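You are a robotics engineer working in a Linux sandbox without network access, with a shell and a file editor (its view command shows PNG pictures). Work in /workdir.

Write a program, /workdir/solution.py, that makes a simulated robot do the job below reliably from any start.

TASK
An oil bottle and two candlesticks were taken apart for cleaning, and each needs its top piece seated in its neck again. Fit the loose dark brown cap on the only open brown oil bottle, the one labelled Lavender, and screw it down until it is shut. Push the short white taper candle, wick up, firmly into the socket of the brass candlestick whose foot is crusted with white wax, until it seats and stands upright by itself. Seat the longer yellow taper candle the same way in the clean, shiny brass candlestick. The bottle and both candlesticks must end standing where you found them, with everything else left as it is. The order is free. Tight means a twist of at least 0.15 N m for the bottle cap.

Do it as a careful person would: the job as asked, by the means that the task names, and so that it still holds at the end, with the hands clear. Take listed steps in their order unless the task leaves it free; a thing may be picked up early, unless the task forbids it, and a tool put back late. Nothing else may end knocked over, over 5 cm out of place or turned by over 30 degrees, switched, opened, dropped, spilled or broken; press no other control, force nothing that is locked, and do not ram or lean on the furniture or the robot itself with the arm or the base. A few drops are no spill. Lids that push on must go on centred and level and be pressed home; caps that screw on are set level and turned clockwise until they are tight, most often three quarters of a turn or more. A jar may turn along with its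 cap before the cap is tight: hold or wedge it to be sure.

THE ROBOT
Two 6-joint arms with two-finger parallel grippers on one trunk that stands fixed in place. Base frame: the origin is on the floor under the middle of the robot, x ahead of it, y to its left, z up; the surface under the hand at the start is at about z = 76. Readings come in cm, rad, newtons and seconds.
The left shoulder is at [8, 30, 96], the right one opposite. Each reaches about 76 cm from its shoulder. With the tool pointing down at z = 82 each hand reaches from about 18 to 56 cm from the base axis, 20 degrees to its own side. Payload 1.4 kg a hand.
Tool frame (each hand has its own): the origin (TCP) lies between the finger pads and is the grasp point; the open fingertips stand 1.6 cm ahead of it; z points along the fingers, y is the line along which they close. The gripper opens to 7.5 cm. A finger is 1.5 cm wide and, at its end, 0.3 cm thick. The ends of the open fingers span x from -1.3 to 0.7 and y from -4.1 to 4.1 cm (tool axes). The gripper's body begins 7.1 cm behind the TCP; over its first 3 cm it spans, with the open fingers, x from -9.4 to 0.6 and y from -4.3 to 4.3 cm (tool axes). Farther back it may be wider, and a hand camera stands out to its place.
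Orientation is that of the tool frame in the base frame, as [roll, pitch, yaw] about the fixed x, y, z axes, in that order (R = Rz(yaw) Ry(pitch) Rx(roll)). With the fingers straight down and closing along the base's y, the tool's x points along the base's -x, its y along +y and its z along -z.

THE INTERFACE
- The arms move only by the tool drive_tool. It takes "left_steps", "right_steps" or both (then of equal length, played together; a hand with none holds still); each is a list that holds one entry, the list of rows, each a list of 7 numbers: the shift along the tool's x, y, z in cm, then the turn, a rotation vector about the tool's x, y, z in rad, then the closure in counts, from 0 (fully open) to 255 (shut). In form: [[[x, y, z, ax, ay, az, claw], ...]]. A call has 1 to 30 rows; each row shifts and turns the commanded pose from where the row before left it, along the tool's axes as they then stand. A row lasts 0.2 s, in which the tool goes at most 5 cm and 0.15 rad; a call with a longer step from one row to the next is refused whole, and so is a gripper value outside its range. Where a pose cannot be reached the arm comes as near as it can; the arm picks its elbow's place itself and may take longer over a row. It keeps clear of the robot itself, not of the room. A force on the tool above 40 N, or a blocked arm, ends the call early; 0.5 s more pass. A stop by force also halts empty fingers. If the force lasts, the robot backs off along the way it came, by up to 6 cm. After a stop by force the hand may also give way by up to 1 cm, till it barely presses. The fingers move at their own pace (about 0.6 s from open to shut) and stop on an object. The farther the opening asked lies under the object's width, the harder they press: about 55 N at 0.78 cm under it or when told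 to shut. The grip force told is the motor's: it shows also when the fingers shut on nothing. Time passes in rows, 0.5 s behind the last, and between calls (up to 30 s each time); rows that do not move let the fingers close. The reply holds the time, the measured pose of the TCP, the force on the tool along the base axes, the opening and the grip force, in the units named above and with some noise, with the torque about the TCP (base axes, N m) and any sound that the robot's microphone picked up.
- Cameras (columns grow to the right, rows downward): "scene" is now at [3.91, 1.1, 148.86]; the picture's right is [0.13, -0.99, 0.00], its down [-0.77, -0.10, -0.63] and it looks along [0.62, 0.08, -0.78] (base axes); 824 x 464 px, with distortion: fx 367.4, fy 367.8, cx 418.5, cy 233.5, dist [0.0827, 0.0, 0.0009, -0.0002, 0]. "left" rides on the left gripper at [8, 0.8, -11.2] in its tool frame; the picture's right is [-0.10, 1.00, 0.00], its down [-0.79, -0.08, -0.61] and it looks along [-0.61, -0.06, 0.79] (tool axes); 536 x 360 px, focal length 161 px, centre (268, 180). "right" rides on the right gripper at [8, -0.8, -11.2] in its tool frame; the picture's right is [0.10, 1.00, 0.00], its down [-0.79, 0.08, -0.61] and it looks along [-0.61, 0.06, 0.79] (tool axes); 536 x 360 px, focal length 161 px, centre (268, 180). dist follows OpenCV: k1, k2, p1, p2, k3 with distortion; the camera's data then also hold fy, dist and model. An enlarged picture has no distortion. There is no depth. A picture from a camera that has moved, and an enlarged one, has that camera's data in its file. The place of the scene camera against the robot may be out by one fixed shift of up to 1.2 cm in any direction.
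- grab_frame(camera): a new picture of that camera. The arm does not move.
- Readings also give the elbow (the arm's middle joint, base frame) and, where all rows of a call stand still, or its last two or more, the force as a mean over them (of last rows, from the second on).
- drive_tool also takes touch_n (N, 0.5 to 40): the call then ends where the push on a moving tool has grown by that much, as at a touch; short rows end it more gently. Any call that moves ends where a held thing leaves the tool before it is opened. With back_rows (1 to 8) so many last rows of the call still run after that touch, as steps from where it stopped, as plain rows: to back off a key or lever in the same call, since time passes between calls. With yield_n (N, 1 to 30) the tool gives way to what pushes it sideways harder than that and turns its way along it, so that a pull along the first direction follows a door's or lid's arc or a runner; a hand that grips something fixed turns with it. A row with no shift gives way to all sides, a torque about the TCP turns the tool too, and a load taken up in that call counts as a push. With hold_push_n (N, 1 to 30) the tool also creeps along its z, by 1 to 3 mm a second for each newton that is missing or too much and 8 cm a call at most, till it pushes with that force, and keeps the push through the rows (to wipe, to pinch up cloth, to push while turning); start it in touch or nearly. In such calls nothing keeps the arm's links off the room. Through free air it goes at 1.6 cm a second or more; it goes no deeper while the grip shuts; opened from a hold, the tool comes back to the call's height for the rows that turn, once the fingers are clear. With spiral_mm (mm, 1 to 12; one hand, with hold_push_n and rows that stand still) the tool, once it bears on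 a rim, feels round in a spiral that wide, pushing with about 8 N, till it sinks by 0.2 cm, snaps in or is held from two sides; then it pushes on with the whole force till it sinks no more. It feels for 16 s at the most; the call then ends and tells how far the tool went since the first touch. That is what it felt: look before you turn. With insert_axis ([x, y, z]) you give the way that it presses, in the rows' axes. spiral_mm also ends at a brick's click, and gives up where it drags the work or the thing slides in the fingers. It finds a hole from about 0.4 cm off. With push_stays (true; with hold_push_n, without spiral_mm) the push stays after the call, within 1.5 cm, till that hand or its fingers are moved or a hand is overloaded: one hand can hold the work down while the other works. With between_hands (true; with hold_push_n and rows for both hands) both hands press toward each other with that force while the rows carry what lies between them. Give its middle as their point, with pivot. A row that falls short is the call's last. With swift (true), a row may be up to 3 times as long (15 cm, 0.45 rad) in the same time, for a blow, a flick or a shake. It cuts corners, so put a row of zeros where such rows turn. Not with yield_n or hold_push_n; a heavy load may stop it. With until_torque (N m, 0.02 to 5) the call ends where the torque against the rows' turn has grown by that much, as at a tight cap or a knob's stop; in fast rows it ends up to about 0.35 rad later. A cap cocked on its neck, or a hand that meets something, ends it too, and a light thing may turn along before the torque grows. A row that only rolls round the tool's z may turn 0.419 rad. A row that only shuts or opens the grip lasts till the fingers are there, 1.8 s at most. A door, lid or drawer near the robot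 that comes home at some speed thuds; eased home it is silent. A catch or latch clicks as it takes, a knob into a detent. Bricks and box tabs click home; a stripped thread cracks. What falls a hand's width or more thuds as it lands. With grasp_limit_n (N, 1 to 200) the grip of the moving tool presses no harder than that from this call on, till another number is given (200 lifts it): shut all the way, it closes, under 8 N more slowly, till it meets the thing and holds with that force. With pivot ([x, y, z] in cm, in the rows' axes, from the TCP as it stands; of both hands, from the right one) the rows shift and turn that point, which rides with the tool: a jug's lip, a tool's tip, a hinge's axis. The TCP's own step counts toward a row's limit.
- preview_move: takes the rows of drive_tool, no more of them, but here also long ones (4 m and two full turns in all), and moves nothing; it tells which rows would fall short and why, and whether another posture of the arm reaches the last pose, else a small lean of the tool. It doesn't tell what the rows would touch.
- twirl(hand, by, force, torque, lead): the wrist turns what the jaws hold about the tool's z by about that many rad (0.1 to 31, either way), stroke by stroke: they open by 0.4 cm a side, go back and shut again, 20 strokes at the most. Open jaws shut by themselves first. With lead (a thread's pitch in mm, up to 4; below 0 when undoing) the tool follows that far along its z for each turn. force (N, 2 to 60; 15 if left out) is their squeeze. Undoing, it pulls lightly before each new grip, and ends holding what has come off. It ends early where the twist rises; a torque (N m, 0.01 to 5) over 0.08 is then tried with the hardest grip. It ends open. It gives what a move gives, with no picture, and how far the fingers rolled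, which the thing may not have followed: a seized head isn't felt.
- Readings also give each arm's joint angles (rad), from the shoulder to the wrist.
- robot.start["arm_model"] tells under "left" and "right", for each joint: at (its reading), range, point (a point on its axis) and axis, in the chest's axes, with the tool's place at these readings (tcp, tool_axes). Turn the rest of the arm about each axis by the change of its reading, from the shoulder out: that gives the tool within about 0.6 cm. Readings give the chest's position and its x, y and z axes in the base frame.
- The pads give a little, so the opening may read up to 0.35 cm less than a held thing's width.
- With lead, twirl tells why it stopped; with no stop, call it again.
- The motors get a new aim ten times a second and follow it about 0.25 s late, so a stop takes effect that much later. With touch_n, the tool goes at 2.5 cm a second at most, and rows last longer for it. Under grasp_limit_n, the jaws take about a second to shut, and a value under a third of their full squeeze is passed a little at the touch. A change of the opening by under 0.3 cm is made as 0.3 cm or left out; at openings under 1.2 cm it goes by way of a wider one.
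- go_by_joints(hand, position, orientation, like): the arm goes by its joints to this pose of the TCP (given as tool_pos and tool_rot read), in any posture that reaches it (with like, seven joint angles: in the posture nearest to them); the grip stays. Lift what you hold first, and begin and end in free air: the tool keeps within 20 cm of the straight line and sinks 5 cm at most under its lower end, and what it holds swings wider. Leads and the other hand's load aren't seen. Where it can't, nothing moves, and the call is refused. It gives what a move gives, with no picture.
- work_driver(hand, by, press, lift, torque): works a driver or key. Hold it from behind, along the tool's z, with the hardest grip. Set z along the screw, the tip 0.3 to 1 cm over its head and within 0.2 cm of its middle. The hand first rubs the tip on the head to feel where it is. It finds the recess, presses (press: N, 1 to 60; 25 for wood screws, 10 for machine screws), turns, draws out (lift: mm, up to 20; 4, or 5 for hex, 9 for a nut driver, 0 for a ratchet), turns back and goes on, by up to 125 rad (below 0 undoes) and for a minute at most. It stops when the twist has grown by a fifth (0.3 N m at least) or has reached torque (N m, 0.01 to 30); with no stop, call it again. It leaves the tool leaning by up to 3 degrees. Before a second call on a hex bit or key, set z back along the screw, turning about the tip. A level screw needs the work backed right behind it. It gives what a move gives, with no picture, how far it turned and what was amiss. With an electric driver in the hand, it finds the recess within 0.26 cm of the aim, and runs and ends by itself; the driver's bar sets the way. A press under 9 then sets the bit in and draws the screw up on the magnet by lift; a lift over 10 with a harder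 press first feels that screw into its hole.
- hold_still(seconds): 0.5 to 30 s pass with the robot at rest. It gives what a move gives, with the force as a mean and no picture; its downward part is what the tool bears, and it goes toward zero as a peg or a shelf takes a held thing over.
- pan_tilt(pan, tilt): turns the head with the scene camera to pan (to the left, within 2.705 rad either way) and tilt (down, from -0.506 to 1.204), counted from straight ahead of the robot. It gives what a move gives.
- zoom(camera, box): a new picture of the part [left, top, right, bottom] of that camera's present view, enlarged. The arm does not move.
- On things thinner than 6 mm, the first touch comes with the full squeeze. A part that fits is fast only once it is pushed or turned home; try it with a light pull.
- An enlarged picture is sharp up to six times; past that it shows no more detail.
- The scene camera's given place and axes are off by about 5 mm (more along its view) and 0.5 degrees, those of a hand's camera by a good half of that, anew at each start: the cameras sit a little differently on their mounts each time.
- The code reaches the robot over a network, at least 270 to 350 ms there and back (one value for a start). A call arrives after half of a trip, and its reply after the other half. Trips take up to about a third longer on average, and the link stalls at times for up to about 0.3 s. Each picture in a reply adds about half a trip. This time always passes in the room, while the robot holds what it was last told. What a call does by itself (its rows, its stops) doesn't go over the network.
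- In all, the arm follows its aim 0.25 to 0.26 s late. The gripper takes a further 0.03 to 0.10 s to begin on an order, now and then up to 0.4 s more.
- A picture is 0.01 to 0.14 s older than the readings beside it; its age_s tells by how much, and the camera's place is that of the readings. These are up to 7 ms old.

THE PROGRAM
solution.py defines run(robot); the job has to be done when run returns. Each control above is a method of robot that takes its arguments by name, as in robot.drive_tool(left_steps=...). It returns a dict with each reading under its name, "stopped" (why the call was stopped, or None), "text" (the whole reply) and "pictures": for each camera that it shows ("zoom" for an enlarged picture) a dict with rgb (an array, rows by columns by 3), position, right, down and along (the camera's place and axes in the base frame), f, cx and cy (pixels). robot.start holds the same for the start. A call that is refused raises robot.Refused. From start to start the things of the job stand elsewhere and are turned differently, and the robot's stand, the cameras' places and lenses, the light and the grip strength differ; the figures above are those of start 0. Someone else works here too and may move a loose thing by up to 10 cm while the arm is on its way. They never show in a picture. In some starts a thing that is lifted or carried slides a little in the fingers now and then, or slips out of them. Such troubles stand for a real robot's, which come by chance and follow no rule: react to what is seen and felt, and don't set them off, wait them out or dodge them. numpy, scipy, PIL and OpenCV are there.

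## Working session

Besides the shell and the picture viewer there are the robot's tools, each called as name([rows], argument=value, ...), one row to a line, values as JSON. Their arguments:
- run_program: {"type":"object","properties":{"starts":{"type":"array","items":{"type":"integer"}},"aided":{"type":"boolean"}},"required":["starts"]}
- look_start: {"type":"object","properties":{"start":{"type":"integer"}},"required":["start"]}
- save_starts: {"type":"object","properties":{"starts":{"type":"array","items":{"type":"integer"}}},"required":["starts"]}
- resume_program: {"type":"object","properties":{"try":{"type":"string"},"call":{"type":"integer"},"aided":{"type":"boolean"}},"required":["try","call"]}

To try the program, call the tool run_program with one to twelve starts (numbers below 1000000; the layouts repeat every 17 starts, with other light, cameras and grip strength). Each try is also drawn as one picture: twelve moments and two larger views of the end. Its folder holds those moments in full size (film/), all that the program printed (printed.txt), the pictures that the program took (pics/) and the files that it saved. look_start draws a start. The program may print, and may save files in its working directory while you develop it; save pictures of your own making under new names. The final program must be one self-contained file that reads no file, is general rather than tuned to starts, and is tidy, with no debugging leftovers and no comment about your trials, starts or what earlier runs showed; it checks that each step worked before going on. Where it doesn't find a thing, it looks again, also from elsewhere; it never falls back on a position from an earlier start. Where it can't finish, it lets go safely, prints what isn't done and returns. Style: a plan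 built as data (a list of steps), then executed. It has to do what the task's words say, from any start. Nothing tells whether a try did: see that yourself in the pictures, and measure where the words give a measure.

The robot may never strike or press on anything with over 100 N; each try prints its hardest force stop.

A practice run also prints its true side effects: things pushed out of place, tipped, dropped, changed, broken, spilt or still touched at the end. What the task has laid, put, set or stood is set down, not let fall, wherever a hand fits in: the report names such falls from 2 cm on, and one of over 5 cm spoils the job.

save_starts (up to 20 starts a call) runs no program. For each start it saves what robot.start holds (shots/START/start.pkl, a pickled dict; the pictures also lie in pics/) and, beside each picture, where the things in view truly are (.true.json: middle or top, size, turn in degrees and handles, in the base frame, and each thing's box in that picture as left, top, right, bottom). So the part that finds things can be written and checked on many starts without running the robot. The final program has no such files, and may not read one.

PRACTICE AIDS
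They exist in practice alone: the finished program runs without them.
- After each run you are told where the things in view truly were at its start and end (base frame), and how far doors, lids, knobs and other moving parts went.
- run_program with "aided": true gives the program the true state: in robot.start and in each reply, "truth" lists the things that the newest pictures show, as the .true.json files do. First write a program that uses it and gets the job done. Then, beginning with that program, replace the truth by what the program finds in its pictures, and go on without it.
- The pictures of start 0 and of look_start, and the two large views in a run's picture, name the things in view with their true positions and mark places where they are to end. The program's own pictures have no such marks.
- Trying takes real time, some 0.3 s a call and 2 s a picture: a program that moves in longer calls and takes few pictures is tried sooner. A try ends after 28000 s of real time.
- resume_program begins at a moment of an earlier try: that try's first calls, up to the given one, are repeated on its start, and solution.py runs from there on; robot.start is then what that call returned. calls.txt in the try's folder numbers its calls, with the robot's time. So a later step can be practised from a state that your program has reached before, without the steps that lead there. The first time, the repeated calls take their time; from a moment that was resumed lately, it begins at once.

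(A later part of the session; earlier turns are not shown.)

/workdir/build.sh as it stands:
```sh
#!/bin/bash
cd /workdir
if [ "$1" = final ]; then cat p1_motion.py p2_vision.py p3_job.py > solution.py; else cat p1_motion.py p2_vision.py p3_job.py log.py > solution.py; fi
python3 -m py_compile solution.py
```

```bash
cd /workdir && sed -n 1,330p p3_job.py
```

```text
# ---------------------------------------------------------------- room to move

FINGER_BALLS = np.array([(0, 1.3, 0.3), (0, 0, 0.5), (-1.4, 0, 0.4), (0, -2, 0.7), (-1.6, -2, 0.7),
                         (-3.1, -2, 0.7), (-0.4, -4.4, 1.1), (-2.8, -4.4, 1.1), (-5.1, -4.4, 1.1),
                         (-0.6, -6.3, 1.2), (-4.4, -6.3, 1.2), (-8.3, -6.3, 1.2)])  # x, z, radius
HAND_BALLS = np.array([(x, y, -8.8, 1.9) for x in (-7.8, -4.4, -1) for y in (-3.2, 0, 3.2)]
                      + [(-4.4, 0, -12.5, 3.5), (4, 0, -11.5, 1.2), (8, 0, -11.2, 2.0)])


def arm_balls(arm, q, opening, load=()):
    """Spheres around the fingers, hand, forearm and load at these joint angles."""
    elbow, end, wrist, R = arm.chain(q)
    x, z, r = FINGER_BALLS.T
    balls = np.vstack([np.c_[x, sign * (opening / 2 + r), z, r] for sign in (-1, 1)]
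                      + [HAND_BALLS, *load])
    balls[:, :3] = wrist + (TCP_FROM_WRIST + balls[:, :3]) @ R.T
    links = np.vstack([wrist, np.linspace(end, elbow, 6)])
    return np.vstack([balls, np.c_[links, np.full(len(links), 4.2)]])


def gap(balls, others):
    """The least distance between two sets of spheres."""
    apart = np.linalg.norm(balls[:, None, :3] - others[:, :3], axis=-1)
    return (apart - balls[:, None, 3] - others[:, 3]).min()


def swung(start, end):
    """The shortest rotation that takes one direction to another."""
    normal = np.cross(start, end)
    return turned(normal * np.arctan2(np.linalg.norm(normal), start @ end)
                  / (np.linalg.norm(normal) + 1e-12))


def placing(thing, height, point, axis, spin=None):
    """The holder's pose that puts the thing's point at this height there, along that axis."""
    arm = thing.holder
    R = arm.R if spin is None else spin
    R = swung(R @ thing.where[1], axis) @ R
    return point - R @ (thing.where[0] + height * thing.where[1]), R


# ---------------------------------------------------------------- the job

# How far above each thing's foot the TCP grips it.
NECK_GRIP, BODY_GRIP, CAP_GRIP, TURN_GRIP, CANDLE_GRIP = 7.9, 1.5, 1.95, 1.6, 4.7
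CAP_PITCH = rad(76)  # puts the wrist on the cap's axis
SEAT_PITCH = rad(32)  # of the hand that holds a candle upright
CAP_LOOSE, CAP_SHUT = 6.8, 6.4  # the cap's rim above the bottle's foot
BOTTLE_TOP = BOTTLE.part(3.5, 8)
SOCKET_FLOOR = CANDLESTICK.height - 2.2
TIGHT = 0.35  # N m
RETRIES = 5

Step = namedtuple("Step", "what action done")
Part = namedtuple("Part", "name steps retreat")


class Job:
    """What is known of the things, and the steps that act on them."""

    def __init__(self, robot):
        self.body = Body(robot)
        self.eyes = Eyes(self.body)
        self.arms = self.body.left, self.body.right
        self.bottle, self.cap = Thing("oil bottle", BOTTLE), Thing("cap", CAP)
        self.white = Thing("white candle", taper(8.5, "white"))
        self.yellow = Thing("yellow candle", taper(13, "yellow"))
        self.waxy = Thing("waxy candlestick", CANDLESTICK)
        self.shiny = Thing("shiny candlestick", CANDLESTICK)
        self.things = [self.bottle, self.cap, self.white, self.yellow, self.waxy, self.shiny]
        self.unsure, self.fitted, self.checked = set(self.things), set(), set()
        self.capper = self.keeper = self.keeping = None
        self.table_reaches = np.inf
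        self.tight = False

    # ------------------------------------------------------------ moving about

    def other(self, arm):
        return self.arms[arm is self.arms[0]]

    def held(self, arm):
        return [thing for thing in self.things if thing.holder is arm]

    def load(self, arm):
        """Spheres around what the arm holds, in its tool's axes."""
        balls = [thing.balls() for thing in self.held(arm)]
        return [np.c_[(b[:, :3] - arm.p) @ arm.R, b[:, 3]] for b in balls]

    def obstacles(self, arm, but=None):
        other = self.other(arm)
        return np.vstack([arm_balls(other, other.q, other.opening)]
                         + [thing.balls() for thing in self.things
                            if thing.where and thing.holder is not arm and thing is not but])

    @staticmethod
    def room(arm, q, obstacles, opening, load=()):
        balls = arm_balls(arm, q, opening, load)
        bulky = balls[balls[:, 3] > 0.6]
        return min(gap(balls, obstacles), (bulky[:, 2] - bulky[:, 3]).min() - TABLE + 0.5)

    def travel(self, arm, p, R, speed=14.0):
        """Swings the arm to a pose by the first way that keeps clear of everything."""
        goal = arm.joints(p, R)
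        if arm.leeway(goal) < 0:
            raise Trouble(f"the {arm.side} arm does not reach {np.round(p, 1)}")
        obstacles, load = self.obstacles(arm), self.load(arm)

        def room(path):
            return min(self.room(arm, q, obstacles, arm.opening, load) for q in path)

        def aside(p, R, up, back):
            q = arm.joints(p + up * UP - back * unit(at_height(p - arm.base, 0)), R)
            return np.clip(q, JOINT_LOW + 0.1, JOINT_HIGH - 0.1)

        ways = [[]]
        for up, back in ((4, 0), (3, 7), (9, 0), (9, 9), (16, 4), (16, 14)):
            first, last = aside(arm.p, arm.R, up, back), aside(p, R, up, back)
            ways += [[first], [last], [first, last]]
        wanted, paths = min(2.5, room([arm.q, goal])) - 0.3, []
        for way in ways:
            stops = [arm.q, *way, goal]
            paths.append([q for a, b in zip(stops, stops[1:]) for q in arm.swing_path(a, b, speed)])
            if room(paths[-1]) >= wanted:
                break
        path = max(paths, key=room)
        if room(path) < min(wanted, 0.3):
            raise Trouble(f"the {arm.side} arm has no clear way to {np.round(p, 1)}")
        arm.follow(path)

    @staticmethod
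    def parking(arm):
        heading = rad(50) * arm.sign
        return at_height(arm.base + 32 * level(heading), TABLE + 22), attitude(heading, rad(70))

    def park(self, *arms):
        """Takes empty hands out to their sides, out of the head's view of the things."""
        for arm in arms:
            p, R = self.parking(arm)
            if not self.held(arm) and np.linalg.norm(arm.p - p) > 3:
                self.travel(arm, p, R, 20)

    # ------------------------------------------------------------ taking and leaving

    def grip_cost(self, arm, p, R, opening, obstacles):
        """What speaks against a grip: joints near their limits, and things in the way."""
        qs = [arm.joints(at, R) for at in (p, p - 6 * R[:, 2], p + 3 * UP)]
        leeway = min(map(arm.leeway, qs))
        if leeway < 0.1:
            return np.inf
        room = min(self.room(arm, q, obstacles, opening) for q in qs)
        return 20 * max(0, 0.25 - leeway) + 5 * max(0, 1.5 - room) + (50 if room < 0 else 0)

    def upright_grip(self, arm, thing, height, steepest, opening):
        """The best attitude for taking a standing thing from above."""
        p, obstacles = thing.at(height), self.obstacles(arm, but=thing)
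        options = [((steepest - pitch) / 10 + abs(turn) / 15,
                    attitude(heading_of(p - arm.base) + rad(turn), rad(pitch)))
                   for pitch in range(steepest, 29, -5) for turn in (0, -15, 15, -30, 30, -50, 50)]
        cost, R = min(((cost + self.grip_cost(arm, p, R, opening, obstacles), R)
                       for cost, R in options), key=lambda option: option[0])
        if cost > 50:
            raise Trouble(f"there is no way to take the {thing.name}")
        return R

    def close_in(self, arm, thing, grip, opening, standoff=6.0, astray=1.3):
        """Brings the open fingers around a thing by sight; grip() gives the pose for its place."""
        arm.fingers(opening)
        p, R = grip()
        self.travel(arm, p - standoff * R[:, 2], R)
        self.eyes.look(arm, thing, doubt(astray, 4))
        p, R = grip()
        arm.follow(arm.line_path(arm.q, p - 0.6 * standoff * R[:, 2], R)
                   + arm.line_path(arm.joints(p - 0.6 * standoff * R[:, 2], R), p, R, 5))
        self.eyes.look(arm, thing, doubt(0.4, 3))
        p, R = grip()
        if np.linalg.norm(p - arm.p) > 0.15:
            arm.line(p, R, speed=3)

    @staticmethod
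    def shut_on(arm, thing, force, width):
        if abs(arm.fingers(0, force) - width) > 0.45:
            raise Trouble(f"the fingers shut to {arm.opening:.1f} cm, not on the {thing.name}")

    def pick_up(self, arm, thing, grip, opening, force, width):
        self.close_in(arm, thing, grip, opening)
        self.shut_on(arm, thing, force, width)
        thing.home = thing.at(0), thing.axis, arm.R
        thing.pass_to(arm)
        arm.line(arm.p + 3 * UP, speed=5)
        self.still_held(thing)

    @staticmethod
    def still_held(thing):
        if thing.holder.opening < 1:
            raise Trouble(f"the {thing.name} has slipped from the fingers")

    def let_go(self, arm, opening, back=6.0):
        """Opens the fingers and draws the hand back along them."""
        for thing in self.held(arm):
            thing.pass_to(None)
        arm.fingers(opening)
        arm.line(arm.p - back * arm.R[:, 2], arm.R, speed=6)

    def set_down(self, thing, foot, axis, R, look=None):
        """Lowers a held thing until the table bears it, and lets go."""
        arm = thing.holder
        self.travel(arm, *placing(thing, 0, foot + 2.5 * UP, axis, R), speed=10)
        self.still_held(thing)
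        if look:
            look()
        for depth in (0.4, 0.8, 1.2):
            arm.line(*placing(thing, 0, foot - depth * UP, axis, R), speed=3, free=False)
            if arm.p[2] - arm.aim()[0][2] > 0.25:
                break
        self.let_go(arm, arm.opening + 2.8)

    # ------------------------------------------------------------ finding

    def need(self, *things):
        """Makes sure of where these things are, and of what else may have been moved."""
        if self.unsure.isdisjoint(things):
            return
        self.park(*self.arms)
        self.eyes.turn_head(0, 0.98)
        for thing in self.things:
            if thing.where and thing in self.unsure:
                with suppress(Trouble):
                    thing.rest()
                    self.eyes.look(None, thing, ON_TABLE)
                    self.unsure.remove(thing)
        for arm in self.lookouts():
            if self.unsure:
                self.search(arm)
            if self.unsure.isdisjoint(things):
                self.park(*self.arms)
                return
        missing = " and the ".join(thing.name for thing in things if thing in self.unsure)
        raise Trouble(f"the {missing} could not be found")

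    def lookouts(self):
        """Aims one camera after another at the table: the head's, then each free hand's."""
        yield None
        for pan, tilt in ((0.3, 0.9), (-0.3, 1.1)):
            self.eyes.turn_head(pan, tilt)
            yield None
        for arm in self.arms:
            if not self.held(arm):
                self.travel(arm, np.array([42, 18 * arm.sign, TABLE + 27]),
                            attitude(rad(-15) * arm.sign, rad(85)))
                yield arm
                self.park(arm)

    def search(self, arm):
        """Searches all the table with one camera for the things whose place is not sure."""
        overview, found = self.eyes.overview(arm), {}
        if {self.waxy, self.shiny} & self.unsure:
            sticks = self.eyes.search(arm, overview, CANDLESTICK, False, 2)
            for stick, waxy in ((self.waxy, True), (self.shiny, False)):
                alike = [seen for seen in sticks if is_waxy(*seen) == waxy]
                found[stick] = alike if len(alike) == 1 else []
        for thing in (self.bottle, self.cap, self.white, self.yellow):
            if thing in self.unsure:
                found[thing] = self.eyes.search(arm, overview, thing.shape,
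                                                thing in (self.white, self.yellow))
        for thing, seen in found.items():
            if seen and thing in self.unsure:
                thing.place(*seen[0][:2])
                self.unsure.remove(thing)
                self.table_reaches = min(self.table_reaches, thing.at(0)[0],
                                         thing.at(thing.shape.height)[0])

    # ------------------------------------------------------------ fitting one thing to another

    def hook(self, piece, base, lean, moves, parts):
        """Works a held piece onto or into the base's mouth; tells how deep it has gone.

        The piece comes leaning, so that its low edge catches first and centres it as it slides;
        then it is set straight. moves: (forward, up, share of the lean, rows) for its foot.
        """
        arm, spin = piece.holder, piece.holder.aim()[1]
        across = spin[:, 1]

        def pose(forward, up, share):
            ahead = unit(np.cross(across, base.axis))
            foot = base.at(base.shape.height) + forward * ahead + up * base.axis
            return placing(piece, 0, foot, turned(share * lean * across) @ base.axis, spin)

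        start = np.array(moves[0][:3], float)
        arm.line(*pose(start[0], 2.5, 1))
        for in_hand, of_base in ((doubt(0.6, 6), doubt(1.2, 3)), (doubt(0.3, 3), doubt(0.3, 3))):
            self.still_held(piece)
            picture = self.eyes.picture(arm, [base.at(base.shape.height - 5), piece.at(2.5)], 1.8)
            self.eyes.find(picture, piece, in_hand, part=parts[0])
            self.eyes.find(picture, base, of_base, [piece], parts[1])
            arm.line(*pose(*start), speed=3)
        arm.settle(0.15, 2)
        paths = []
        for *end, rows in moves[1:]:
            paths.append([arm.joints(*pose(*key)) for key in np.linspace(start, end, rows + 1)[1:]])
            start = end
        for path in paths:
            arm.follow(path, free=False)
        self.still_held(piece)
        return (base.at(base.shape.height) - piece.at(0)) @ base.axis

    # ------------------------------------------------------------ the bottle

    def lift_bottle(self):
        bottle, cap = self.bottle, self.cap
        self.need(bottle, cap)
        arm = self.capper = min(self.arms, key=lambda arm: max(
            np.linalg.norm(bottle.at(0) - arm.base), np.linalg.norm(cap.at(0) - arm.base) + 12))
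        self.keeper = self.other(arm)
        R = self.upright_grip(arm, bottle, NECK_GRIP, 65, 5.5)
        self.pick_up(arm, bottle, lambda: (bottle.at(NECK_GRIP), swung(UP, bottle.axis) @ R),
                     5.5, 40, 1.85)

    def over_bottle(self, R):
        """That attitude, turned to the heading at which the two hands clear each other."""
        return turned((rad(-27) * self.capper.sign - heading_of(R[:, 1]) + np.pi / 2) * UP) @ R

    def hand_over(self):
        bottle, arm, keeper = self.bottle, self.capper, self.keeper
        meeting = np.array([35.4, 16.4 * arm.sign, TABLE + 12.5])
        self.travel(arm, *placing(bottle, BODY_GRIP, meeting, UP, self.over_bottle(bottle.home[2])),
                    speed=10)
        self.still_held(bottle)
        # The two arms' readings disagree a little, so the keeper goes by its own sight.
```

```bash
cd /workdir && sed -n 330,630p p3_job.py; cat log.py; cat sum.sh show.sh; cat v.py
```

```text
        # The two arms' readings disagree a little, so the keeper goes by its own sight.
        seen, R = copy(bottle), attitude(rad(60) * arm.sign, rad(3))
        self.close_in(keeper, seen, lambda: (seen.at(BODY_GRIP) - 0.5 * R[:, 2],
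                                             swung(UP, seen.axis) @ R), 7.5, 7, 1.8)
        self.shut_on(keeper, bottle, 200, 3.3)
        bottle.pass_to(keeper)
        self.keeping = keeper.aim()
        self.let_go(arm, 4.5)

    def hold_aside(self):
        """Takes the bottle out of the way to the cap's place, as upright as it is."""
        sign = self.capper.sign
        self.travel(self.keeper, np.array([38, -20 * sign, TABLE + 21]),
                    turned(rad(-40) * sign * UP) @ self.keeping[1], speed=10)
        self.still_held(self.bottle)

    def keep_bottle(self):
        """Brings the bottle back to where it was handed over."""
        if np.linalg.norm(self.keeper.aim()[0] - self.keeping[0]) > 0.1:
            self.travel(self.keeper, *self.keeping, speed=10)
        self.still_held(self.bottle)

    def lift_cap(self):
        cap, arm = self.cap, self.capper
        self.hold_aside()
        self.need(cap)
        R = self.upright_grip(arm, cap, CAP_GRIP, 75, 5)
        self.pick_up(arm, cap, lambda: (cap.at(CAP_GRIP), swung(UP, cap.axis) @ R), 5, 45, 2.6)

    def fit_cap(self):
        cap, bottle, arm = self.cap, self.bottle, self.capper
        R, above = self.over_bottle(arm.R), self.keeping[0] + 9.5 * UP
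        self.travel(arm, *placing(cap, 0, above + [-1, 7 * arm.sign, 0], UP, R))
        self.keep_bottle()
        self.travel(arm, *placing(cap, 0, bottle.at(BOTTLE.height + 3.5), UP, R), speed=8)
        moves = [(-0.5, 0.9, 1, 0), (-0.5, -0.3, 1, 4), (0.7, -0.4, 1, 5), (0.7, -0.8, -0.2, 7),
                 (0, -1.5, 0, 6)]
        for _ in range(6):
            if (self.hook(cap, bottle, rad(-14), moves, (CAP, BOTTLE_TOP)) > 0.6
                    and self.cap_height(arm) < CAP_LOOSE + 0.6):
                cap.pass_to(self.keeper)
                self.fitted.add(cap)
                return
            arm.line(arm.p + 3 * bottle.axis, speed=4)
        raise Trouble("the cap does not go onto the neck")

    def cap_height(self, arm):
        """Looks at the capped bottle and tells how high the cap's rim is above its foot."""
        cap, bottle = self.cap, self.bottle
        picture = self.eyes.picture(arm, [bottle.at(3), bottle.at(9.3)], 2.2)
        self.eyes.find(picture, cap, doubt(0.6, 4))
        bottle.place(cap.at(0) - (cap.at(0) - bottle.at(0)) @ bottle.axis * bottle.axis, bottle.axis)
        self.eyes.find(picture, bottle, doubt(0.1, 2, height=0.6), [cap], BOTTLE_TOP)
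        return (cap.at(0) - bottle.at(0)) @ bottle.axis

    def turn_about(self, point, axis, heading, free=True):
        """Turns the capper's hand about an axis through its TCP, to a heading."""
        arm = self.capper
        start = wrapped(heading_of(arm.aim()[1][:, 1]) - np.pi / 2)
        arm.follow([arm.joints(point, swung(UP, axis) @ attitude(h, CAP_PITCH)) for h in
                    np.linspace(start, heading, int(abs(heading - start) / 0.14) + 2)[1:]], free)

    def stroke(self):
        """Grips the cap and turns it clockwise, half a turn at most; tells the last twist."""
        cap, arm = self.cap, self.capper
        axis, first = self.bottle.axis, rad(70 if arm.sign > 0 else 118)
        self.turn_about(cap.at(TURN_GRIP), axis, first)
        self.eyes.look(arm, cap, doubt(0.7, 4))
        point = cap.at(TURN_GRIP)
        arm.line(point, speed=3)
        self.shut_on(arm, cap, 35, 2.6)
        for heading in first - np.linspace(0, rad(188), 11)[1:]:
            self.turn_about(point - 0.3 * axis, axis, heading, free=False)
            twist = (arm.torque - self.keeper.torque) @ axis / 2
            if twist > TIGHT or arm.opening < 2.35:
                break
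        arm.fingers(4.4)
        return twist

    def screw_cap(self):
        cap, bottle, arm = self.cap, self.bottle, self.capper
        R = self.over_bottle(attitude(0, CAP_PITCH))
        if arm.opening > 3:
            self.keep_bottle()
            self.close_in(arm, cap, lambda: (cap.at(TURN_GRIP), swung(UP, bottle.axis) @ R), 4.4, 4)
        arm.fingers(4.4)
        for _ in range(6):
            if self.stroke() > TIGHT:
                self.turn_about(cap.at(TURN_GRIP), bottle.axis, heading_of(R[:, 1]) - np.pi / 2)
                self.tight = self.cap_height(arm) < CAP_SHUT + 0.3
                break
        if not self.tight:
            raise Trouble("the cap does not screw down tight")
        arm.line(arm.p - 4 * arm.R[:, 2])

    def take_back(self):
        bottle, cap, arm, keeper = self.bottle, self.cap, self.capper, self.keeper
        self.keep_bottle()
        R = self.over_bottle(bottle.home[2])
        thing, height, width = (cap, TURN_GRIP, 2.6) if cap in self.fitted else (
            bottle, NECK_GRIP, 1.85)
        self.close_in(arm, thing, lambda: (thing.at(height), swung(UP, bottle.axis) @ R), 5.5, 4)
        if cap in self.fitted and not self.tight and self.cap_height(arm) > CAP_LOOSE - 0.15:
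            raise Trouble("the cap is too loose to carry the bottle by")
        self.shut_on(arm, thing, 200, width)
        for thing in self.held(keeper):
            thing.pass_to(arm)
        self.let_go(keeper, 7.5, back=8)
        self.park(keeper)

    def put_back(self):
        bottle, arm = self.bottle, self.capper
        self.set_down(bottle, *bottle.home, look=partial(self.cap_height, arm)
                      if self.cap in self.fitted else None)

    def check_bottle(self):
        bottle, cap = self.bottle, self.cap
        self.park(*self.arms)
        self.eyes.turn_head(0, 0.98)
        bottle.rest()
        picture = self.eyes.picture(None, [bottle.at(0), bottle.at(9)], 4)
        self.eyes.find(picture, bottle, ON_TABLE, part=BOTTLE.part(0, 6.3))
        cap.place(bottle.at(CAP_SHUT), UP)
        self.eyes.find(picture, cap, doubt(0.2, 2))
        self.checked.add(bottle)

    # ------------------------------------------------------------ the candles

    def arm_for(self, candle, stick):
        self.need(candle, stick)
        return candle.holder or min(self.arms, key=lambda arm: sum(
            np.linalg.norm(thing.middle - arm.base) for thing in (candle, stick)))

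    @staticmethod
    def raising_grip(foot, axis):
        """The grip on a lying candle from which the wrist can stand it wick up."""
        return foot + CANDLE_GRIP * axis + 0.75 * UP, attitude(heading_of(axis), SEAT_PITCH + np.pi / 2)

    def lies_ready(self, candle, stick):
        if candle.holder or candle in self.fitted:
            return True
        arm = self.arm_for(candle, stick)
        return self.grip_cost(arm, *self.raising_grip(candle.at(0), candle.axis), 5,
                              self.obstacles(arm, but=candle)) < 6

    def best_lie(self, arm, candle):
        """A grip on the candle and a free place where it can be laid ready for raising."""
        obstacles, half = self.obstacles(arm, but=candle), candle.shape.height / 2
        wick = heading_of(candle.axis)
        grips = [((90 - pitch) / 10 + abs(along) + self.grip_cost(
                      arm, candle.at(half + along) + 0.75 * UP,
                      attitude(wick + flip, rad(pitch)), 4.5, obstacles), along, flip, rad(pitch))
                 for pitch in (90, 80, 70, 60, 50) for flip in (0, np.pi) for along in (0, -2, 2)]
        places = []
        for x, y, heading in product((4, 7, 10), (0, -5, 5, -10, 10), (85, -85, 70, -70, 100, -100)):
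            middle = np.array([self.table_reaches + x, candle.middle[1] + y, candle.middle[2]])
            axis = level(rad(heading))
            body = np.array([np.r_[middle + h * axis, 1.1] for h in np.linspace(-half, half, 9)])
            cost = self.grip_cost(arm, *self.raising_grip(middle - half * axis, axis), 5, obstacles)
            cost += 3 * max(0, 3.5 - gap(body, obstacles)) + abs(x - 7) / 6 + abs(y) / 5
            places.append((cost + abs(abs(heading) - 85) / 30, middle, axis))
        options = []
        for (cost, along, flip, pitch), (more, middle, axis) in product(
                sorted(grips)[:8], sorted(places, key=lambda place: place[0])[:16]):
            p, R = middle + along * axis + 0.75 * UP, attitude(heading_of(axis) + flip, pitch)
            options.append((cost + more + self.grip_cost(arm, p, R, 4.5, obstacles),
                            along, flip, pitch, middle, axis, R))
        cost, *best = min(options, key=lambda option: option[0])
        if cost > 50:
            raise Trouble(f"there is no way to turn the {candle.name}")
        return best

    def turn_candle(self, candle, stick):
        arm, half = self.arm_for(candle, stick), candle.shape.height / 2
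        along, flip, pitch, middle, axis, R = self.best_lie(arm, candle)
        self.pick_up(arm, candle, lambda: (candle.at(half + along) + 0.75 * UP,
                                           attitude(heading_of(candle.axis) + flip, pitch)),
                     4.5, 200, 1.95)
        foot, lay, _ = candle.home
        self.set_down(candle, at_height(middle, (foot + half * lay)[2]) - half * axis, axis, R)

    def lift_candle(self, candle, stick):
        self.pick_up(self.arm_for(candle, stick), candle,
                     lambda: self.raising_grip(candle.at(0), candle.axis), 5, 200, 1.95)

    def seat_candle(self, candle, stick):
        arm = candle.holder
        heading = heading_of(stick.at(0) - arm.base)
        above = stick.at(CANDLESTICK.height + 3.5) - 4 * level(heading)
        self.travel(arm, *placing(candle, 0, above, UP, attitude(heading, SEAT_PITCH)), speed=12)
        moves = [(-0.4, 0.9, 1, 0), (-0.4, -0.45, 1, 5), (0.3, -0.55, 1, 4), (0.25, -0.9, 0, 6),
                 (0, -1.3, 0, 3)]
        parts = candle.shape.part(0, 3.3, painted=False), CANDLESTICK
        for _ in range(6):
            if self.hook(candle, stick, rad(12), moves, parts) > 0.7:
                arm.line(*placing(candle, 0, stick.at(SOCKET_FLOOR - 0.2), stick.axis), speed=2,
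                         free=False)
                if (candle.at(0) - stick.at(SOCKET_FLOOR)) @ stick.axis < 0.7:
                    break
            arm.line(arm.p + 2.5 * stick.axis, speed=4)
        else:
            raise Trouble(f"the {candle.name} does not go into its socket")
        arm.press(-10 * stick.axis, candle.at(0))
        self.fitted.add(candle)
        self.let_go(arm, 5.5, back=7)

    def check_candle(self, candle, stick):
        self.park(*self.arms)
        self.eyes.turn_head(0, 0.98)
        stick.rest()
        candle.place(stick.at(SOCKET_FLOOR), UP)
        picture = self.eyes.picture(None, [stick.at(5), candle.at(candle.shape.height)], 4)
        with suppress(Trouble):
            self.eyes.find(picture, stick, ON_TABLE, [candle])
            candle.place(stick.at(SOCKET_FLOOR), UP)
            self.eyes.find(picture, candle, doubt(0.15, 3, height=0.8), [stick],
                           candle.shape.part(2.4, candle.shape.height))
            if (candle.at(0) - stick.at(SOCKET_FLOOR))[2] < 0.8 and candle.axis[2] > np.cos(rad(10)):
                self.checked |= {candle, stick}
                return
        self.unsure.add(candle)
        self.search(None)
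        if candle not in self.unsure:
            self.fitted.remove(candle)
        raise Trouble(f"the {candle.name} is not seen standing in its socket")

    # ------------------------------------------------------------ the plan

    def plan(self):
        """The job's parts: their steps, and the steps that leave things safe if they fail."""
        bottle, cap, fitted, checked = self.bottle, self.cap, self.fitted, self.checked
        put_back = [
            Step("take the bottle back", self.take_back, lambda: bottle.holder is not self.keeper
                 or not bottle.holder),
            Step("put it back", self.put_back, lambda: not bottle.holder)]
        parts = [Part("capping the oil bottle", [
            Step("lift the bottle", self.lift_bottle, lambda: bottle.holder or self.tight),
            Step("hand it over", self.hand_over,
                 lambda: bottle.holder is self.keeper or self.tight),
            Step("lift the cap", self.lift_cap, lambda: cap.holder or cap in fitted),
            Step("fit the cap", self.fit_cap, lambda: cap in fitted),
            Step("screw it tight", self.screw_cap, lambda: self.tight),
            *put_back,
            Step("check it", self.check_bottle, lambda: bottle in checked)], put_back)]
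        for candle, stick in ((self.white, self.waxy), (self.yellow, self.shiny)):
            parts.append(Part(f"seating the {candle.name}", [
                Step("lay it ready", partial(self.turn_candle, candle, stick),
                     partial(self.lies_ready, candle, stick)),
                Step("lift it", partial(self.lift_candle, candle, stick),
                     lambda candle=candle: candle.holder or candle in fitted),
                Step("seat it", partial(self.seat_candle, candle, stick),
                     lambda candle=candle: candle in fitted),
                Step("check it", partial(self.check_candle, candle, stick),
                     lambda candle=candle: candle in checked)], []))
        return parts

    def free_hands(self):
        """Lays down or lets go of all but the bottle, and doubts every loose thing's place."""
        for arm in self.arms:
            if arm.opening < 1:
                for thing in self.held(arm):
                    thing.holder = thing.where = None
                    self.fitted.discard(thing)
            if not self.held(arm) and np.linalg.norm(arm.p - self.parking(arm)[0]) > 3 and (
                    arm.p[2] < TABLE + 12 or arm.opening < 7):
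                with suppress(Trouble):
                    self.let_go(arm, max(arm.opening, 5.5))
        for piece in (self.cap, self.white, self.yellow):
            if piece.holder and piece not in self.fitted:
                piece.holder.line(piece.holder.p + 3 * UP)
                if piece is self.cap:
                    self.hold_aside()
                self.set_down(piece, *piece.home)
        self.unsure = {thing for thing in self.things
                       if not thing.holder} - self.fitted - self.checked

    def carry_out(self, name, steps):
        """Takes the steps that are not done yet, starting over with free hands after trouble."""
        for _ in range(RETRIES):
            try:
                self.free_hands()
                for step in steps:
                    if not step.done():
                        print(f"{name}: {step.what}")
                        step.action()
                return True
            except Trouble as trouble:
                print(f"{name}: {trouble}")
        return False


def run(robot):
    job, undone = Job(robot), []
    for part in job.plan():
        if not job.carry_out(part.name, part.steps):
            undone.append(part.name)
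            job.carry_out(part.name, part.retreat)
    job.carry_out("clearing the hands", [Step("park", partial(job.park, *job.arms), lambda: False)])
    print("Not done: " + ", ".join(undone) if undone else "All done.")


# ======== development logging (not part of the final program)
import pickle,time,traceback,json,sys,io
np.set_printoptions(precision=2,suppress=True,linewidth=190)
DEV=json.load(open('/workdir/dev.json'))
TRUE={'oil bottle':'lavender oil bottle','cap':'bottle cap','white candle':'white taper candle','yellow candle':'yellow taper candle','waxy candlestick':'waxy candlestick','shiny candlestick':'brass candlestick'}
G=dict(n=0,truth={},pic=0,recs=[],job=None,quiet=False)
def say(*a):
    if not G['quiet']:print(*a)
_call=Body.call
def call(self,control,**a):
    G['n']+=1;r=_call(self,control,**a);G['pic']+=len(r.get('pictures',{}))
    for t in r.get('truth',[]):
        if 'centre' in t and (t['name']!='bottle cap' or t['centre'][0]<76):G['truth'][t['name']]=t
    ex=[l for l in r['text'].split('\n') if l and not l.startswith(('left','right','chest','head','time'))] if control=='drive_tool' else []
    if r.get('stopped') or ex:print('   !',G['n'],r.get('stopped'),[e for e in ex if not e.startswith('stop')])
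    return r
Body.call=call
def tr(name):
    t=G['truth'].get(TRUE[name]);return '' if not t else '%s y%d t%d'%(t['centre'],t['yaw'],t['tilt'])
_loc=Picture.locate
def locate(self,shape,foot,axis,d,others=()):
    s,f,a=_loc(self,shape,foot,axis,d,others)
    th=[x for x in G['job'].things if x.shape.h is shape.h or np.array_equal(x.shape.h,shape.h)];th=min(th,key=lambda x:np.linalg.norm(x.at(0)-foot) if x.where else 99)
    m=f+a*shape.height/2;T=G['truth'].get(TRUE[th.name])
    say('   %s%d %-13s %.2f mid %s moved %s lean %s turned %.1f | %s'%('$' if self.eye[2]>135 else '#',G['n'],th.name[:13],s,m,m-foot-axis*shape.height/2,np.degrees(a[:2]).round(1) if a[2]>.7 else np.degrees([heading_of(a),a[2]]).round(1),np.degrees(np.linalg.norm(np.cross(a,axis))),tr(th.name)))
    G['recs'].append(dict(n=G['n'],name=th.name,step=G.get('step'),eye=self.eye,f=self.f,centre=self.centre,foot=foot,axis=axis,doubt=d,shape=dict(shape.__dict__),others=[(o.name,o.at(0),o.axis) for o in others],out=(s,f,a),true=T))
    return s,f,a
Picture.locate=locate
def wrap(cls,name,post):
    f=getattr(cls,name)
    def g(self,*a,**k):
        r=f(self,*a,**k);post(self,r,*a,**k);return r
    setattr(cls,name,g)
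def pair(A):
    J=G['job'];return ('cap','oil bottle') if J.bottle.holder else ('white candle','waxy candlestick') if A.sign>0 else ('yellow candle','shiny candlestick')
wrap(Arm,'fingers',lambda A,r,o,force=200:o==0 and say('   grip',A.side,A.p,r))
wrap(Job,'stroke',lambda J,r:say('   stroke twist %.2f'%r,'heading',round(np.degrees(wrapped(heading_of(J.capper.R[:,1])-np.pi/2))),tr('cap'),tr('oil bottle')))
wrap(Arm,'press',lambda A,r,*a:say('   pressed',A.p,*map(tr,pair(A))))
wrap(Arm,'follow',lambda A,r,path,free=True:free or say('   ~contact',A.side,A.p,'off',A.p-A.aim()[0],*map(tr,pair(A))))
wrap(Job,'cap_height',lambda J,r,arm:say('   cap height %.2f'%r))
wrap(Job,'hook',lambda J,r,piece,*a:say('   hook depth %.2f'%r,*map(tr,pair(piece.holder))))
class Pk(pickle.Pickler):
    def persistent_id(s,o):
        if o is G['robot']:return 'robot'
        if isinstance(o,type) and globals().get(o.__name__) is o and o.__module__==Job.__module__:return o.__name__
        for k in ('BOTTLE','CAP','CANDLESTICK'):
            if o is globals()[k]:return k
class Un(pickle.Unpickler):
    def persistent_load(s,k):return G['robot'] if k=='robot' else globals()[k]
def dump():
    J=G['job'];rep=J.body.reply;J.body.reply={'time_s':rep['time_s']}
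    with open('state_%d.pkl'%G['n'],'wb') as f:Pk(f).dump((J.__dict__,G['n'],G['truth']))
    J.body.reply=rep
for nm in 'lift_bottle hand_over lift_cap fit_cap screw_cap take_back put_back check_bottle turn_candle lift_candle seat_candle check_candle search'.split():
    def mk(nm,f):
        def g(self,*a):
            G['step']=nm;print('--',nm,'call',G['n'],'t',self.body.reply['time_s'])
            if nm!='search':dump()
            try:return f(self,*a)
            except Trouble as e:
                if DEV.get('stop'):print('TROUBLE',e);dump();raise KeyboardInterrupt
                raise
        return g
    setattr(Job,nm,mk(nm,getattr(Job,nm)))
_init=Job.__init__
def init(self,robot):
    G['job']=self
    if DEV.get('resume'):
        d,G['n'],G['truth']=Un(open('/workdir/runs/%s/state_%d.pkl'%tuple(DEV['resume']),'rb')).load();self.__dict__.update(d)
        fh=self.free_hands
        def skip():del self.free_hands
        self.free_hands=skip
    else:_init(self,robot)
Job.__init__=init
_plan=Job.plan
Job.plan=lambda J:[p for k,p in enumerate(_plan(J)) if k in DEV.get('parts',[0,1,2])]
_run=run
def run(robot):
    G['robot']=robot
    try:
        if DEV.get('exp'):exec(open('/workdir/'+DEV['exp']).read(),globals());experiment(Job(robot))
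        else:_run(robot)
    except KeyboardInterrupt:pass
    except Exception:traceback.print_exc(file=sys.stdout)
    pickle.dump(G['recs'],open('recs.pkl','wb'));print('calls',G['n'],'pics',G['pic']);print('.'+' '*2500+'.')
#!/bin/bash
# sum.sh NNN : short summary of each start of a run
for d in /workdir/runs/$1_start*; do echo "== $(basename $d)"; python3 - $d <<'PY'
import sys,re
L=open(sys.argv[1]+'/printed.txt').read().split('\n');out=[];sc={};step=''
for l in L:
    if l.startswith('--'):step=l.split()[1]
    m=re.match(r'   #\d+ (.{13}) ([\d.-]+)',l)
    if m:k=step[:6]+'/'+m[1].split()[0][:3]+m[1].split()[-1][:4];sc[k]=min(sc.get(k,9),float(m[2]))
    elif 'hook depth' in l:out.append('hook '+l.split()[2])
    elif 'stroke twist' in l:out.append('tw '+l.split()[2])
    elif 'cap height' in l:out.append('h '+l.split()[2])
    elif l.startswith(('   !','TROUBLE','Not done','All done','calls','Traceback')) or re.match(r'\w*Error',l) or (re.match(r'(capping|seating|clearing)',l) and not re.search(r': (lift|hand|fit|screw|take|put|lay|seat|check|park)',l)):out.append('<'+step+'> '+l.strip()[:110])
print('; '.join(out));print('low:',{k:v for k,v in sc.items() if v<.5})
PY
done
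#!/bin/bash
# show.sh run [from-pattern] [lines] [exclude regex]: log without head-camera lines
grep -vE '^(capping|seating|clearing).*: (lift|hand|fit|screw|take|put|lay|seat|check|park)' /workdir/runs/$1/printed.txt | grep -vE "${4:-^   [\$~]}" | sed -n "/${2:-.}/,\$p" | cut -c1-175 | grep -v '^ *$' | head -${3:-70}
# offline helpers for the vision
import json,time,glob,os,sys
exec(open('/workdir/p1_motion.py').read()+open('/workdir/p2_vision.py').read())
np.set_printoptions(precision=2,suppress=True,linewidth=190)
def load(path):
    d=json.load(open(path.replace('.png','.json')));d['rgb']=cv2.imread(path)[...,::-1];P=Picture(d);P.raw=d['rgb'];P.path=path;return P
def draw(P,items,k=2,im=None):
    if im is None:im=cv2.resize(P.raw[...,::-1].copy(),None,fx=k,fy=k,interpolation=cv2.INTER_CUBIC)
    for shape,foot,axis,col in items:
        _,px,n=P.edges(shape,np.array(foot,float),np.array(axis,float),.15)
        for u in px:cv2.circle(im,tuple(np.rint(((u+.5)*k-.5)*8).astype(int).tolist()),8,col,-1,cv2.LINE_AA,3)
    return im
def sheet(ims,cols,path,w=None):
    w=w or ims[0].shape[1];ims=[cv2.resize(i,(w,int(i.shape[0]*w/i.shape[1])),interpolation=cv2.INTER_AREA) for i in ims];h=max(i.shape[0] for i in ims)
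    S=np.zeros((h*((len(ims)+cols-1)//cols),w*cols,3),np.uint8)
    for k,i in enumerate(ims):S[k//cols*h:k//cols*h+i.shape[0],k%cols*w:k%cols*w+w]=i
    cv2.imwrite(path,S)
def label(im,t):cv2.putText(im,t,(8,26),0,.8,(0,255,255),2);return im
def tight(P,sh,f,a,others=()):
    _,px,n=P.edges(sh,f,a,.15,others);o,c=P.offsets(px,n,3);return np.mean(c*(np.exp(-o**2/2/.8**2)+.5*np.exp(-o**2/2/2.5**2)))/1.5
def calibrate(make,par,views,steps,doubt=np.array([1,1,1,.06,.06,.06])):
    """views: list of [P,foot0,axis0]"""
    sh=make(**par);poses=[P.locate(sh,f,a,doubt)[1:] for P,f,a in views]
    def ev(par):
        sh=make(**par);new=[P.fit(sh,po,(f,a),doubt)[1:] for (P,f,a),po in zip(views,poses)]
        return np.mean([tight(v[0],sh,*po) for v,po in zip(views,new)]),new
    best,poses=ev(par)
    for k in (1,.5,.25):
        for name,st in steps.items():
            for sg in (1,-1):
                moved=False
                while True:
                    p2=dict(par);p2[name]=round(par[name]+sg*k*st,3);s,new=ev(p2)
                    if s<=best:break
                    best,poses,par,moved=s,new,p2,True
                if moved:break
        print(round(best,3),par,flush=True)
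    return par,poses
import pickle
SH={'oil bottle':BOTTLE,'cap':CAP,'white candle':taper(8.5,'white'),'yellow candle':taper(13,'yellow'),'waxy candlestick':CANDLESTICK,'shiny candlestick':CANDLESTICK}
def recs(run):
    R=pickle.load(open(f'/workdir/runs/{run}/recs.pkl','rb'))
    J=[(p,json.load(open(p))) for p in sorted(glob.glob(f'/workdir/runs/{run}/pics/*zoom.json'))]
    for r in R:
        r['path']=min(J,key=lambda j:np.abs(np.array(j[1]['position'])-r['eye']).sum()+abs(j[1]['f']-r['f'])+(abs(j[1]['cx']-r['centre'][0])+abs(j[1]['cy']-r['centre'][1]) if 'centre' in r else 0))[0].replace('.json','.png')
    return R
def showrecs(run,ns,out,cols=3,w=536):
    R=recs(run);ims=[]
    for n in ns:
        rs=[r for r in R if r['n']==n]
        if not rs:continue
        P=load(rs[0]['path']);im=draw(P,[(SH[r['name']],r['out'][1],r['out'][2],(0,255,0)) for r in rs])
        ims.append(label(im,f"#{n} "+' '.join('%.2f'%r['out'][0] for r in rs)))
    sheet(ims,cols,out,w)

def shp(r):
    s=Shape.__new__(Shape);s.__dict__.update(r['shape']);return s
def oth(r):
    out=[]
    for n,f,a in r['others']:t=Thing(n,SH[n]);t.place(f,a);out.append(t)
    return out
def crop(P,r,im,k=2,m=2.5,lo=0,hi=None,size=300):
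    s,f,a=r['out'];hi=hi or SH[r['name']].height;px=P.project(np.array([f+lo*a,f+hi*a]))*k;c=px.mean(0);h=np.abs(px[0]-px[1]).max()/2+m*P.scale(f)*k
    M=np.array([[size/2/h,0,size/2-c[0]*size/2/h],[0,size/2/h,size/2-c[1]*size/2/h]]);return cv2.warpAffine(im,M,(size,size),flags=cv2.INTER_AREA)
```

```bash
cd /workdir && ./build.sh final && tail -12 solution.py
```

```text
                print(f"{name}: {trouble}")
        return False


def run(robot):
    job, undone = Job(robot), []
    for part in job.plan():
        if not job.carry_out(part.name, part.steps):
            undone.append(part.name)
            job.carry_out(part.name, part.retreat)
    job.carry_out("clearing the hands", [Step("park", partial(job.park, *job.arms), lambda: False)])
    print("Not done: " + ", ".join(undone) if undone else "All done.")
```

run_program(starts=[8,9])

```text
start 8: the program ran to its end; ended at 397 s after 205 calls; force stops 0; side effects: none; picture: runs/030_start8/film.png
truly, at the start (base frame, cm): lavender oil bottle middle [44.8, -3.1, 80.0], turned -21.0 degrees; white taper candle middle [40.7, 30.0, 77.0], turned -90.0 degrees; waxy candlestick socket top [56.0, 22.0, 89.6], turned -89.0 degrees; yellow taper candle middle [38.5, -21.0, 77.0], turned -90.0 degrees; brass candlestick socket top [56.0, -13.0, 89.6], turned -97.0 degrees; waxy candlestick middle [56.0, 22.0, 83.9], turned -90.0 degrees; bottle cap middle [39.0, 13.0, 77.1], turned -90.0 degrees; brass candlestick middle [56.0, -13.0, 83.9], turned -90.0 degrees; trust card middle [62.0, -37.6, 76.9], its own corners [[54.8, -32.9, 76.8], [55.0, -42.5, 76.8], [69.2, -42.3, 76.9], [69.0, -32.6, 76.9]], 100% lying open; shelter card middle [61.4, 46.1, 76.2], its own corners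 [[54.0, 50.5, 76.1], [54.6, 40.8, 76.1], [68.8, 41.7, 76.1], [68.2, 51.4, 76.1]], 100% lying open; marbled listen card middle [62.5, -51.5, 76.1], its own corners [[54.9, -47.4, 76.0], [55.9, -57.1, 76.0], [70.1, -55.6, 76.0], [69.1, -45.9, 76.0]], 100% lying open; marbled begin card middle [61.4, 0.9, 76.1], its own corners [[55.5, 7.1, 76.0], [53.4, -2.4, 76.0], [67.3, -5.4, 76.0], [69.3, 4.1, 76.1]], 100% lying open; candle lighter middle [75.7, -36.2, 76.9], turned -90.0 degrees; marbled breathe card middle [64.4, 2.3, 76.0], its own corners [[56.7, 6.1, 76.0], [58.1, -3.5, 76.0], [72.1, -1.5, 76.0], [70.7, 8.1, 76.0]], 100% lying open; renewal card middle [61.9, 59.9, 76.2], its own corners [[55.2, 65.3, 76.1], [54.5, 55.6, 76.1], [68.6, 54.5, 76.1], [69.4, 64.2, 76.1]], 100% lying open; jasper chip middle [76.6, 24.7, 76.3], turned -70.0 degrees
truly, at the end (base frame, cm): lavender oil bottle middle [44.4, -2.7, 80.0], turned -19.0 degrees; white taper candle middle [56.0, 22.0, 93.8], turned 76.0 degrees; waxy candlestick socket top [56.0, 22.0, 89.6], turned -88.0 degrees; yellow taper candle middle [56.1, -13.0, 96.1], turned 100.0 degrees; brass candlestick socket top [56.0, -13.0, 89.6], turned -97.0 degrees; renewal card middle [61.9, 59.9, 76.2], its own corners [[55.2, 65.3, 76.1], [54.5, 55.6, 76.1], [68.6, 54.5, 76.1], [69.4, 64.2, 76.1]], 100% lying open; shelter card middle [61.4, 46.1, 76.2], its own corners [[54.0, 50.5, 76.1], [54.6, 40.8, 76.1], [68.8, 41.7, 76.1], [68.2, 51.4, 76.1]], 100% lying open; rain card middle [61.5, 45.9, 76.1], its own corners [[54.1, 50.3, 76.1], [54.7, 40.6, 76.1], [68.9, 41.6, 76.1], [68.2, 51.3, 76.1]], 100% lying open; pink stone middle [63.0, 60.0, 77.0], turned -74.0 degrees; purple stone middle [62.5, 46.0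, 77.0], turned 145.0 degrees; marbled listen card middle [62.5, -51.5, 76.1], its own corners [[54.9, -47.4, 76.0], [55.9, -57.1, 76.0], [70.1, -55.6, 76.0], [69.1, -45.9, 76.0]], 100% lying open; trust card middle [62.0, -37.6, 76.9], its own corners [[54.8, -32.9, 76.8], [55.0, -42.5, 76.8], [69.2, -42.3, 76.9], [69.0, -32.6, 76.9]], 100% lying open; moss card middle [62.0, -37.5, 76.8], its own corners [[54.8, -32.8, 76.8], [55.0, -42.5, 76.8], [69.2, -42.2, 76.8], [69.0, -32.5, 76.8]], 100% lying open; breeze card middle [62.0, -37.5, 76.8], its own corners [[54.7, -32.9, 76.7], [55.0, -42.5, 76.7], [69.2, -42.1, 76.7], [68.9, -32.5, 76.7]], 100% lying open; orchard card middle [62.0, -37.5, 76.7], its own corners [[54.8, -32.8, 76.7], [55.0, -42.5, 76.7], [69.2, -42.2, 76.7], [69.0, -32.5, 76.7]], 100% lying open
capping the oil bottle: lift the bottle
capping the oil bottle: hand it over
capping the oil bottle: lift the cap
capping the oil bottle: fit the cap
capping the oil bottle: screw it tight
capping the oil bottle: take the bottle back
capping the oil bottle: put it back
capping the oil bottle: check it
seating the white candle: lay it ready
seating the white candle: lift it
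seating the white candle: seat it
seating the white candle: check it
seating the yellow candle: lay it ready
seating the yellow candle: lift it
seating the yellow candle: seat it
seating the yellow candle: check it
clearing the hands: park
All done.

start 9: the program ran to its end; ended at 431 s after 223 calls; force stops 0; side effects: none; picture: runs/030_start9/film.png
truly, at the start (base frame, cm): lavender oil bottle middle [50.9, 1.2, 80.0], turned -73.0 degrees; white taper candle middle [40.7, 30.0, 77.0], turned -90.0 degrees; waxy candlestick socket top [56.0, 22.0, 89.6], turned -89.0 degrees; yellow taper candle middle [38.5, -21.0, 77.0], turned -90.0 degrees; brass candlestick socket top [56.0, -13.0, 89.6], turned -97.0 degrees; waxy candlestick middle [56.0, 22.0, 83.9], turned -90.0 degrees; bottle cap middle [39.0, 13.0, 77.1], turned -90.0 degrees; brass candlestick middle [56.0, -13.0, 83.9], turned -90.0 degrees; trust card middle [62.0, -37.6, 76.9], its own corners [[54.8, -32.9, 76.8], [55.0, -42.5, 76.8], [69.2, -42.3, 76.9], [69.0, -32.6, 76.9]], 100% lying open; shelter card middle [61.4, 46.1, 76.2], its own corners [[54.0, 50.5, 76.1], [54.6, 40.8, 76.1], [68.8, 41.7, 76.1], [68.2, 51.4, 76.1]], 100% lying open; marbled listen card middle [62.5, -51.5, 76.1], its own corners [[54.9, -47.4, 76.0], [55.9, -57.1, 76.0], [70.1, -55.6, 76.0], [69.1, -45.9, 76.0]], 100% lying open; lighter trigger middle [75.4, -33.4, 76.9], slid to -0.0 (shut 0.0, open 0.9); marbled begin card middle [61.4, 0.9, 76.1], its own corners [[55.5, 7.1, 76.0], [53.4, -2.4, 76.0], [67.3, -5.4, 76.0], [69.3, 4.1, 76.1]], 100% lying open; candle lighter middle [75.7, -36.2, 76.9], turned -90.0 degrees; marbled breathe card middle [64.4, 2.3, 76.0], its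 own corners [[56.7, 6.1, 76.0], [58.1, -3.5, 76.0], [72.1, -1.5, 76.0], [70.7, 8.1, 76.0]], 100% lying open; jasper chip middle [76.6, 24.7, 76.3], turned -70.0 degrees
truly, at the end (base frame, cm): lavender oil bottle middle [50.3, 1.5, 80.0], turned -74.0 degrees; white taper candle middle [56.3, 21.9, 93.8], turned 90.0 degrees; waxy candlestick socket top [56.3, 21.9, 89.6], turned -88.0 degrees; yellow taper candle middle [56.2, -13.0, 96.1], turned 110.0 degrees; brass candlestick socket top [56.1, -13.0, 89.6], turned -97.0 degrees; renewal card middle [61.9, 59.9, 76.2], its own corners [[55.2, 65.3, 76.1], [54.5, 55.6, 76.1], [68.6, 54.5, 76.1], [69.4, 64.2, 76.1]], 100% lying open; shelter card middle [61.4, 46.1, 76.2], its own corners [[54.0, 50.5, 76.1], [54.6, 40.8, 76.1], [68.8, 41.7, 76.1], [68.2, 51.4, 76.1]], 100% lying open; rain card middle [61.5, 45.9, 76.1], its own corners [[54.1, 50.3, 76.1], [54.7, 40.6, 76.1], [68.9, 41.6, 76.1], [68.2, 51.3, 76.1]], 100% lying open; purple stone middle [62.5, 46.0, 77.0], turned 145.0 degrees; pink stone middle [63.0, 60.0, 77.0], turned -74.0 degrees; marbled listen card middle [62.5, -51.5, 76.1], its own corners [[54.9, -47.4, 76.0], [55.9, -57.1, 76.0], [70.1, -55.6, 76.0], [69.1, -45.9, 76.0]], 100% lying open; trust card middle [62.0, -37.6, 76.9], its own corners [[54.8, -32.9, 76.8], [55.0, -42.5, 76.8], [69.2, -42.3, 76.9], [69.0, -32.6, 76.9]], 100% lying open; moss card middle [62.0, -37.5, 76.8], its own corners [[54.8, -32.8, 76.8], [55.0, -42.5, 76.8], [69.2, -42.2, 76.8], [69.0, -32.5, 76.8]], 100% lying open; breeze card middle [62.0, -37.5, 76.8], its own corners [[54.7, -32.9, 76.7], [55.0, -42.5, 76.7], [69.2, -42.1, 76.7], [68.9, -32.5, 76.7]], 100% lying open; orchard card middle [62.0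, -37.5, 76.7], its own corners [[54.8, -32.8, 76.7], [55.0, -42.5, 76.7], [69.2, -42.2, 76.7], [69.0, -32.5, 76.7]], 100% lying open; gate card middle [62.0, -37.5, 76.7], its own corners [[54.9, -32.8, 76.6], [55.0, -42.4, 76.6], [69.2, -42.2, 76.6], [69.1, -32.5, 76.6]], 100% lying open
truly, parts that move: lighter trigger slides from 0 (shut) to 9 (open) mm: -0 at the start, -0 to -0 on the way, -0 at the end
capping the oil bottle: lift the bottle
capping the oil bottle: hand it over
capping the oil bottle: lift the cap
capping the oil bottle: fit the cap
capping the oil bottle: screw it tight
capping the oil bottle: take the bottle back
capping the oil bottle: put it back
capping the oil bottle: check it
seating the white candle: lay it ready
seating the white candle: the white candle is not seen where it was
seating the white candle: lay it ready
seating the white candle: lift it
seating the white candle: seat it
seating the white candle: check it
seating the yellow candle: lay it ready
seating the yellow candle: lift it
seating the yellow candle: seat it
seating the yellow candle: check it
clearing the hands: park
All done.
```

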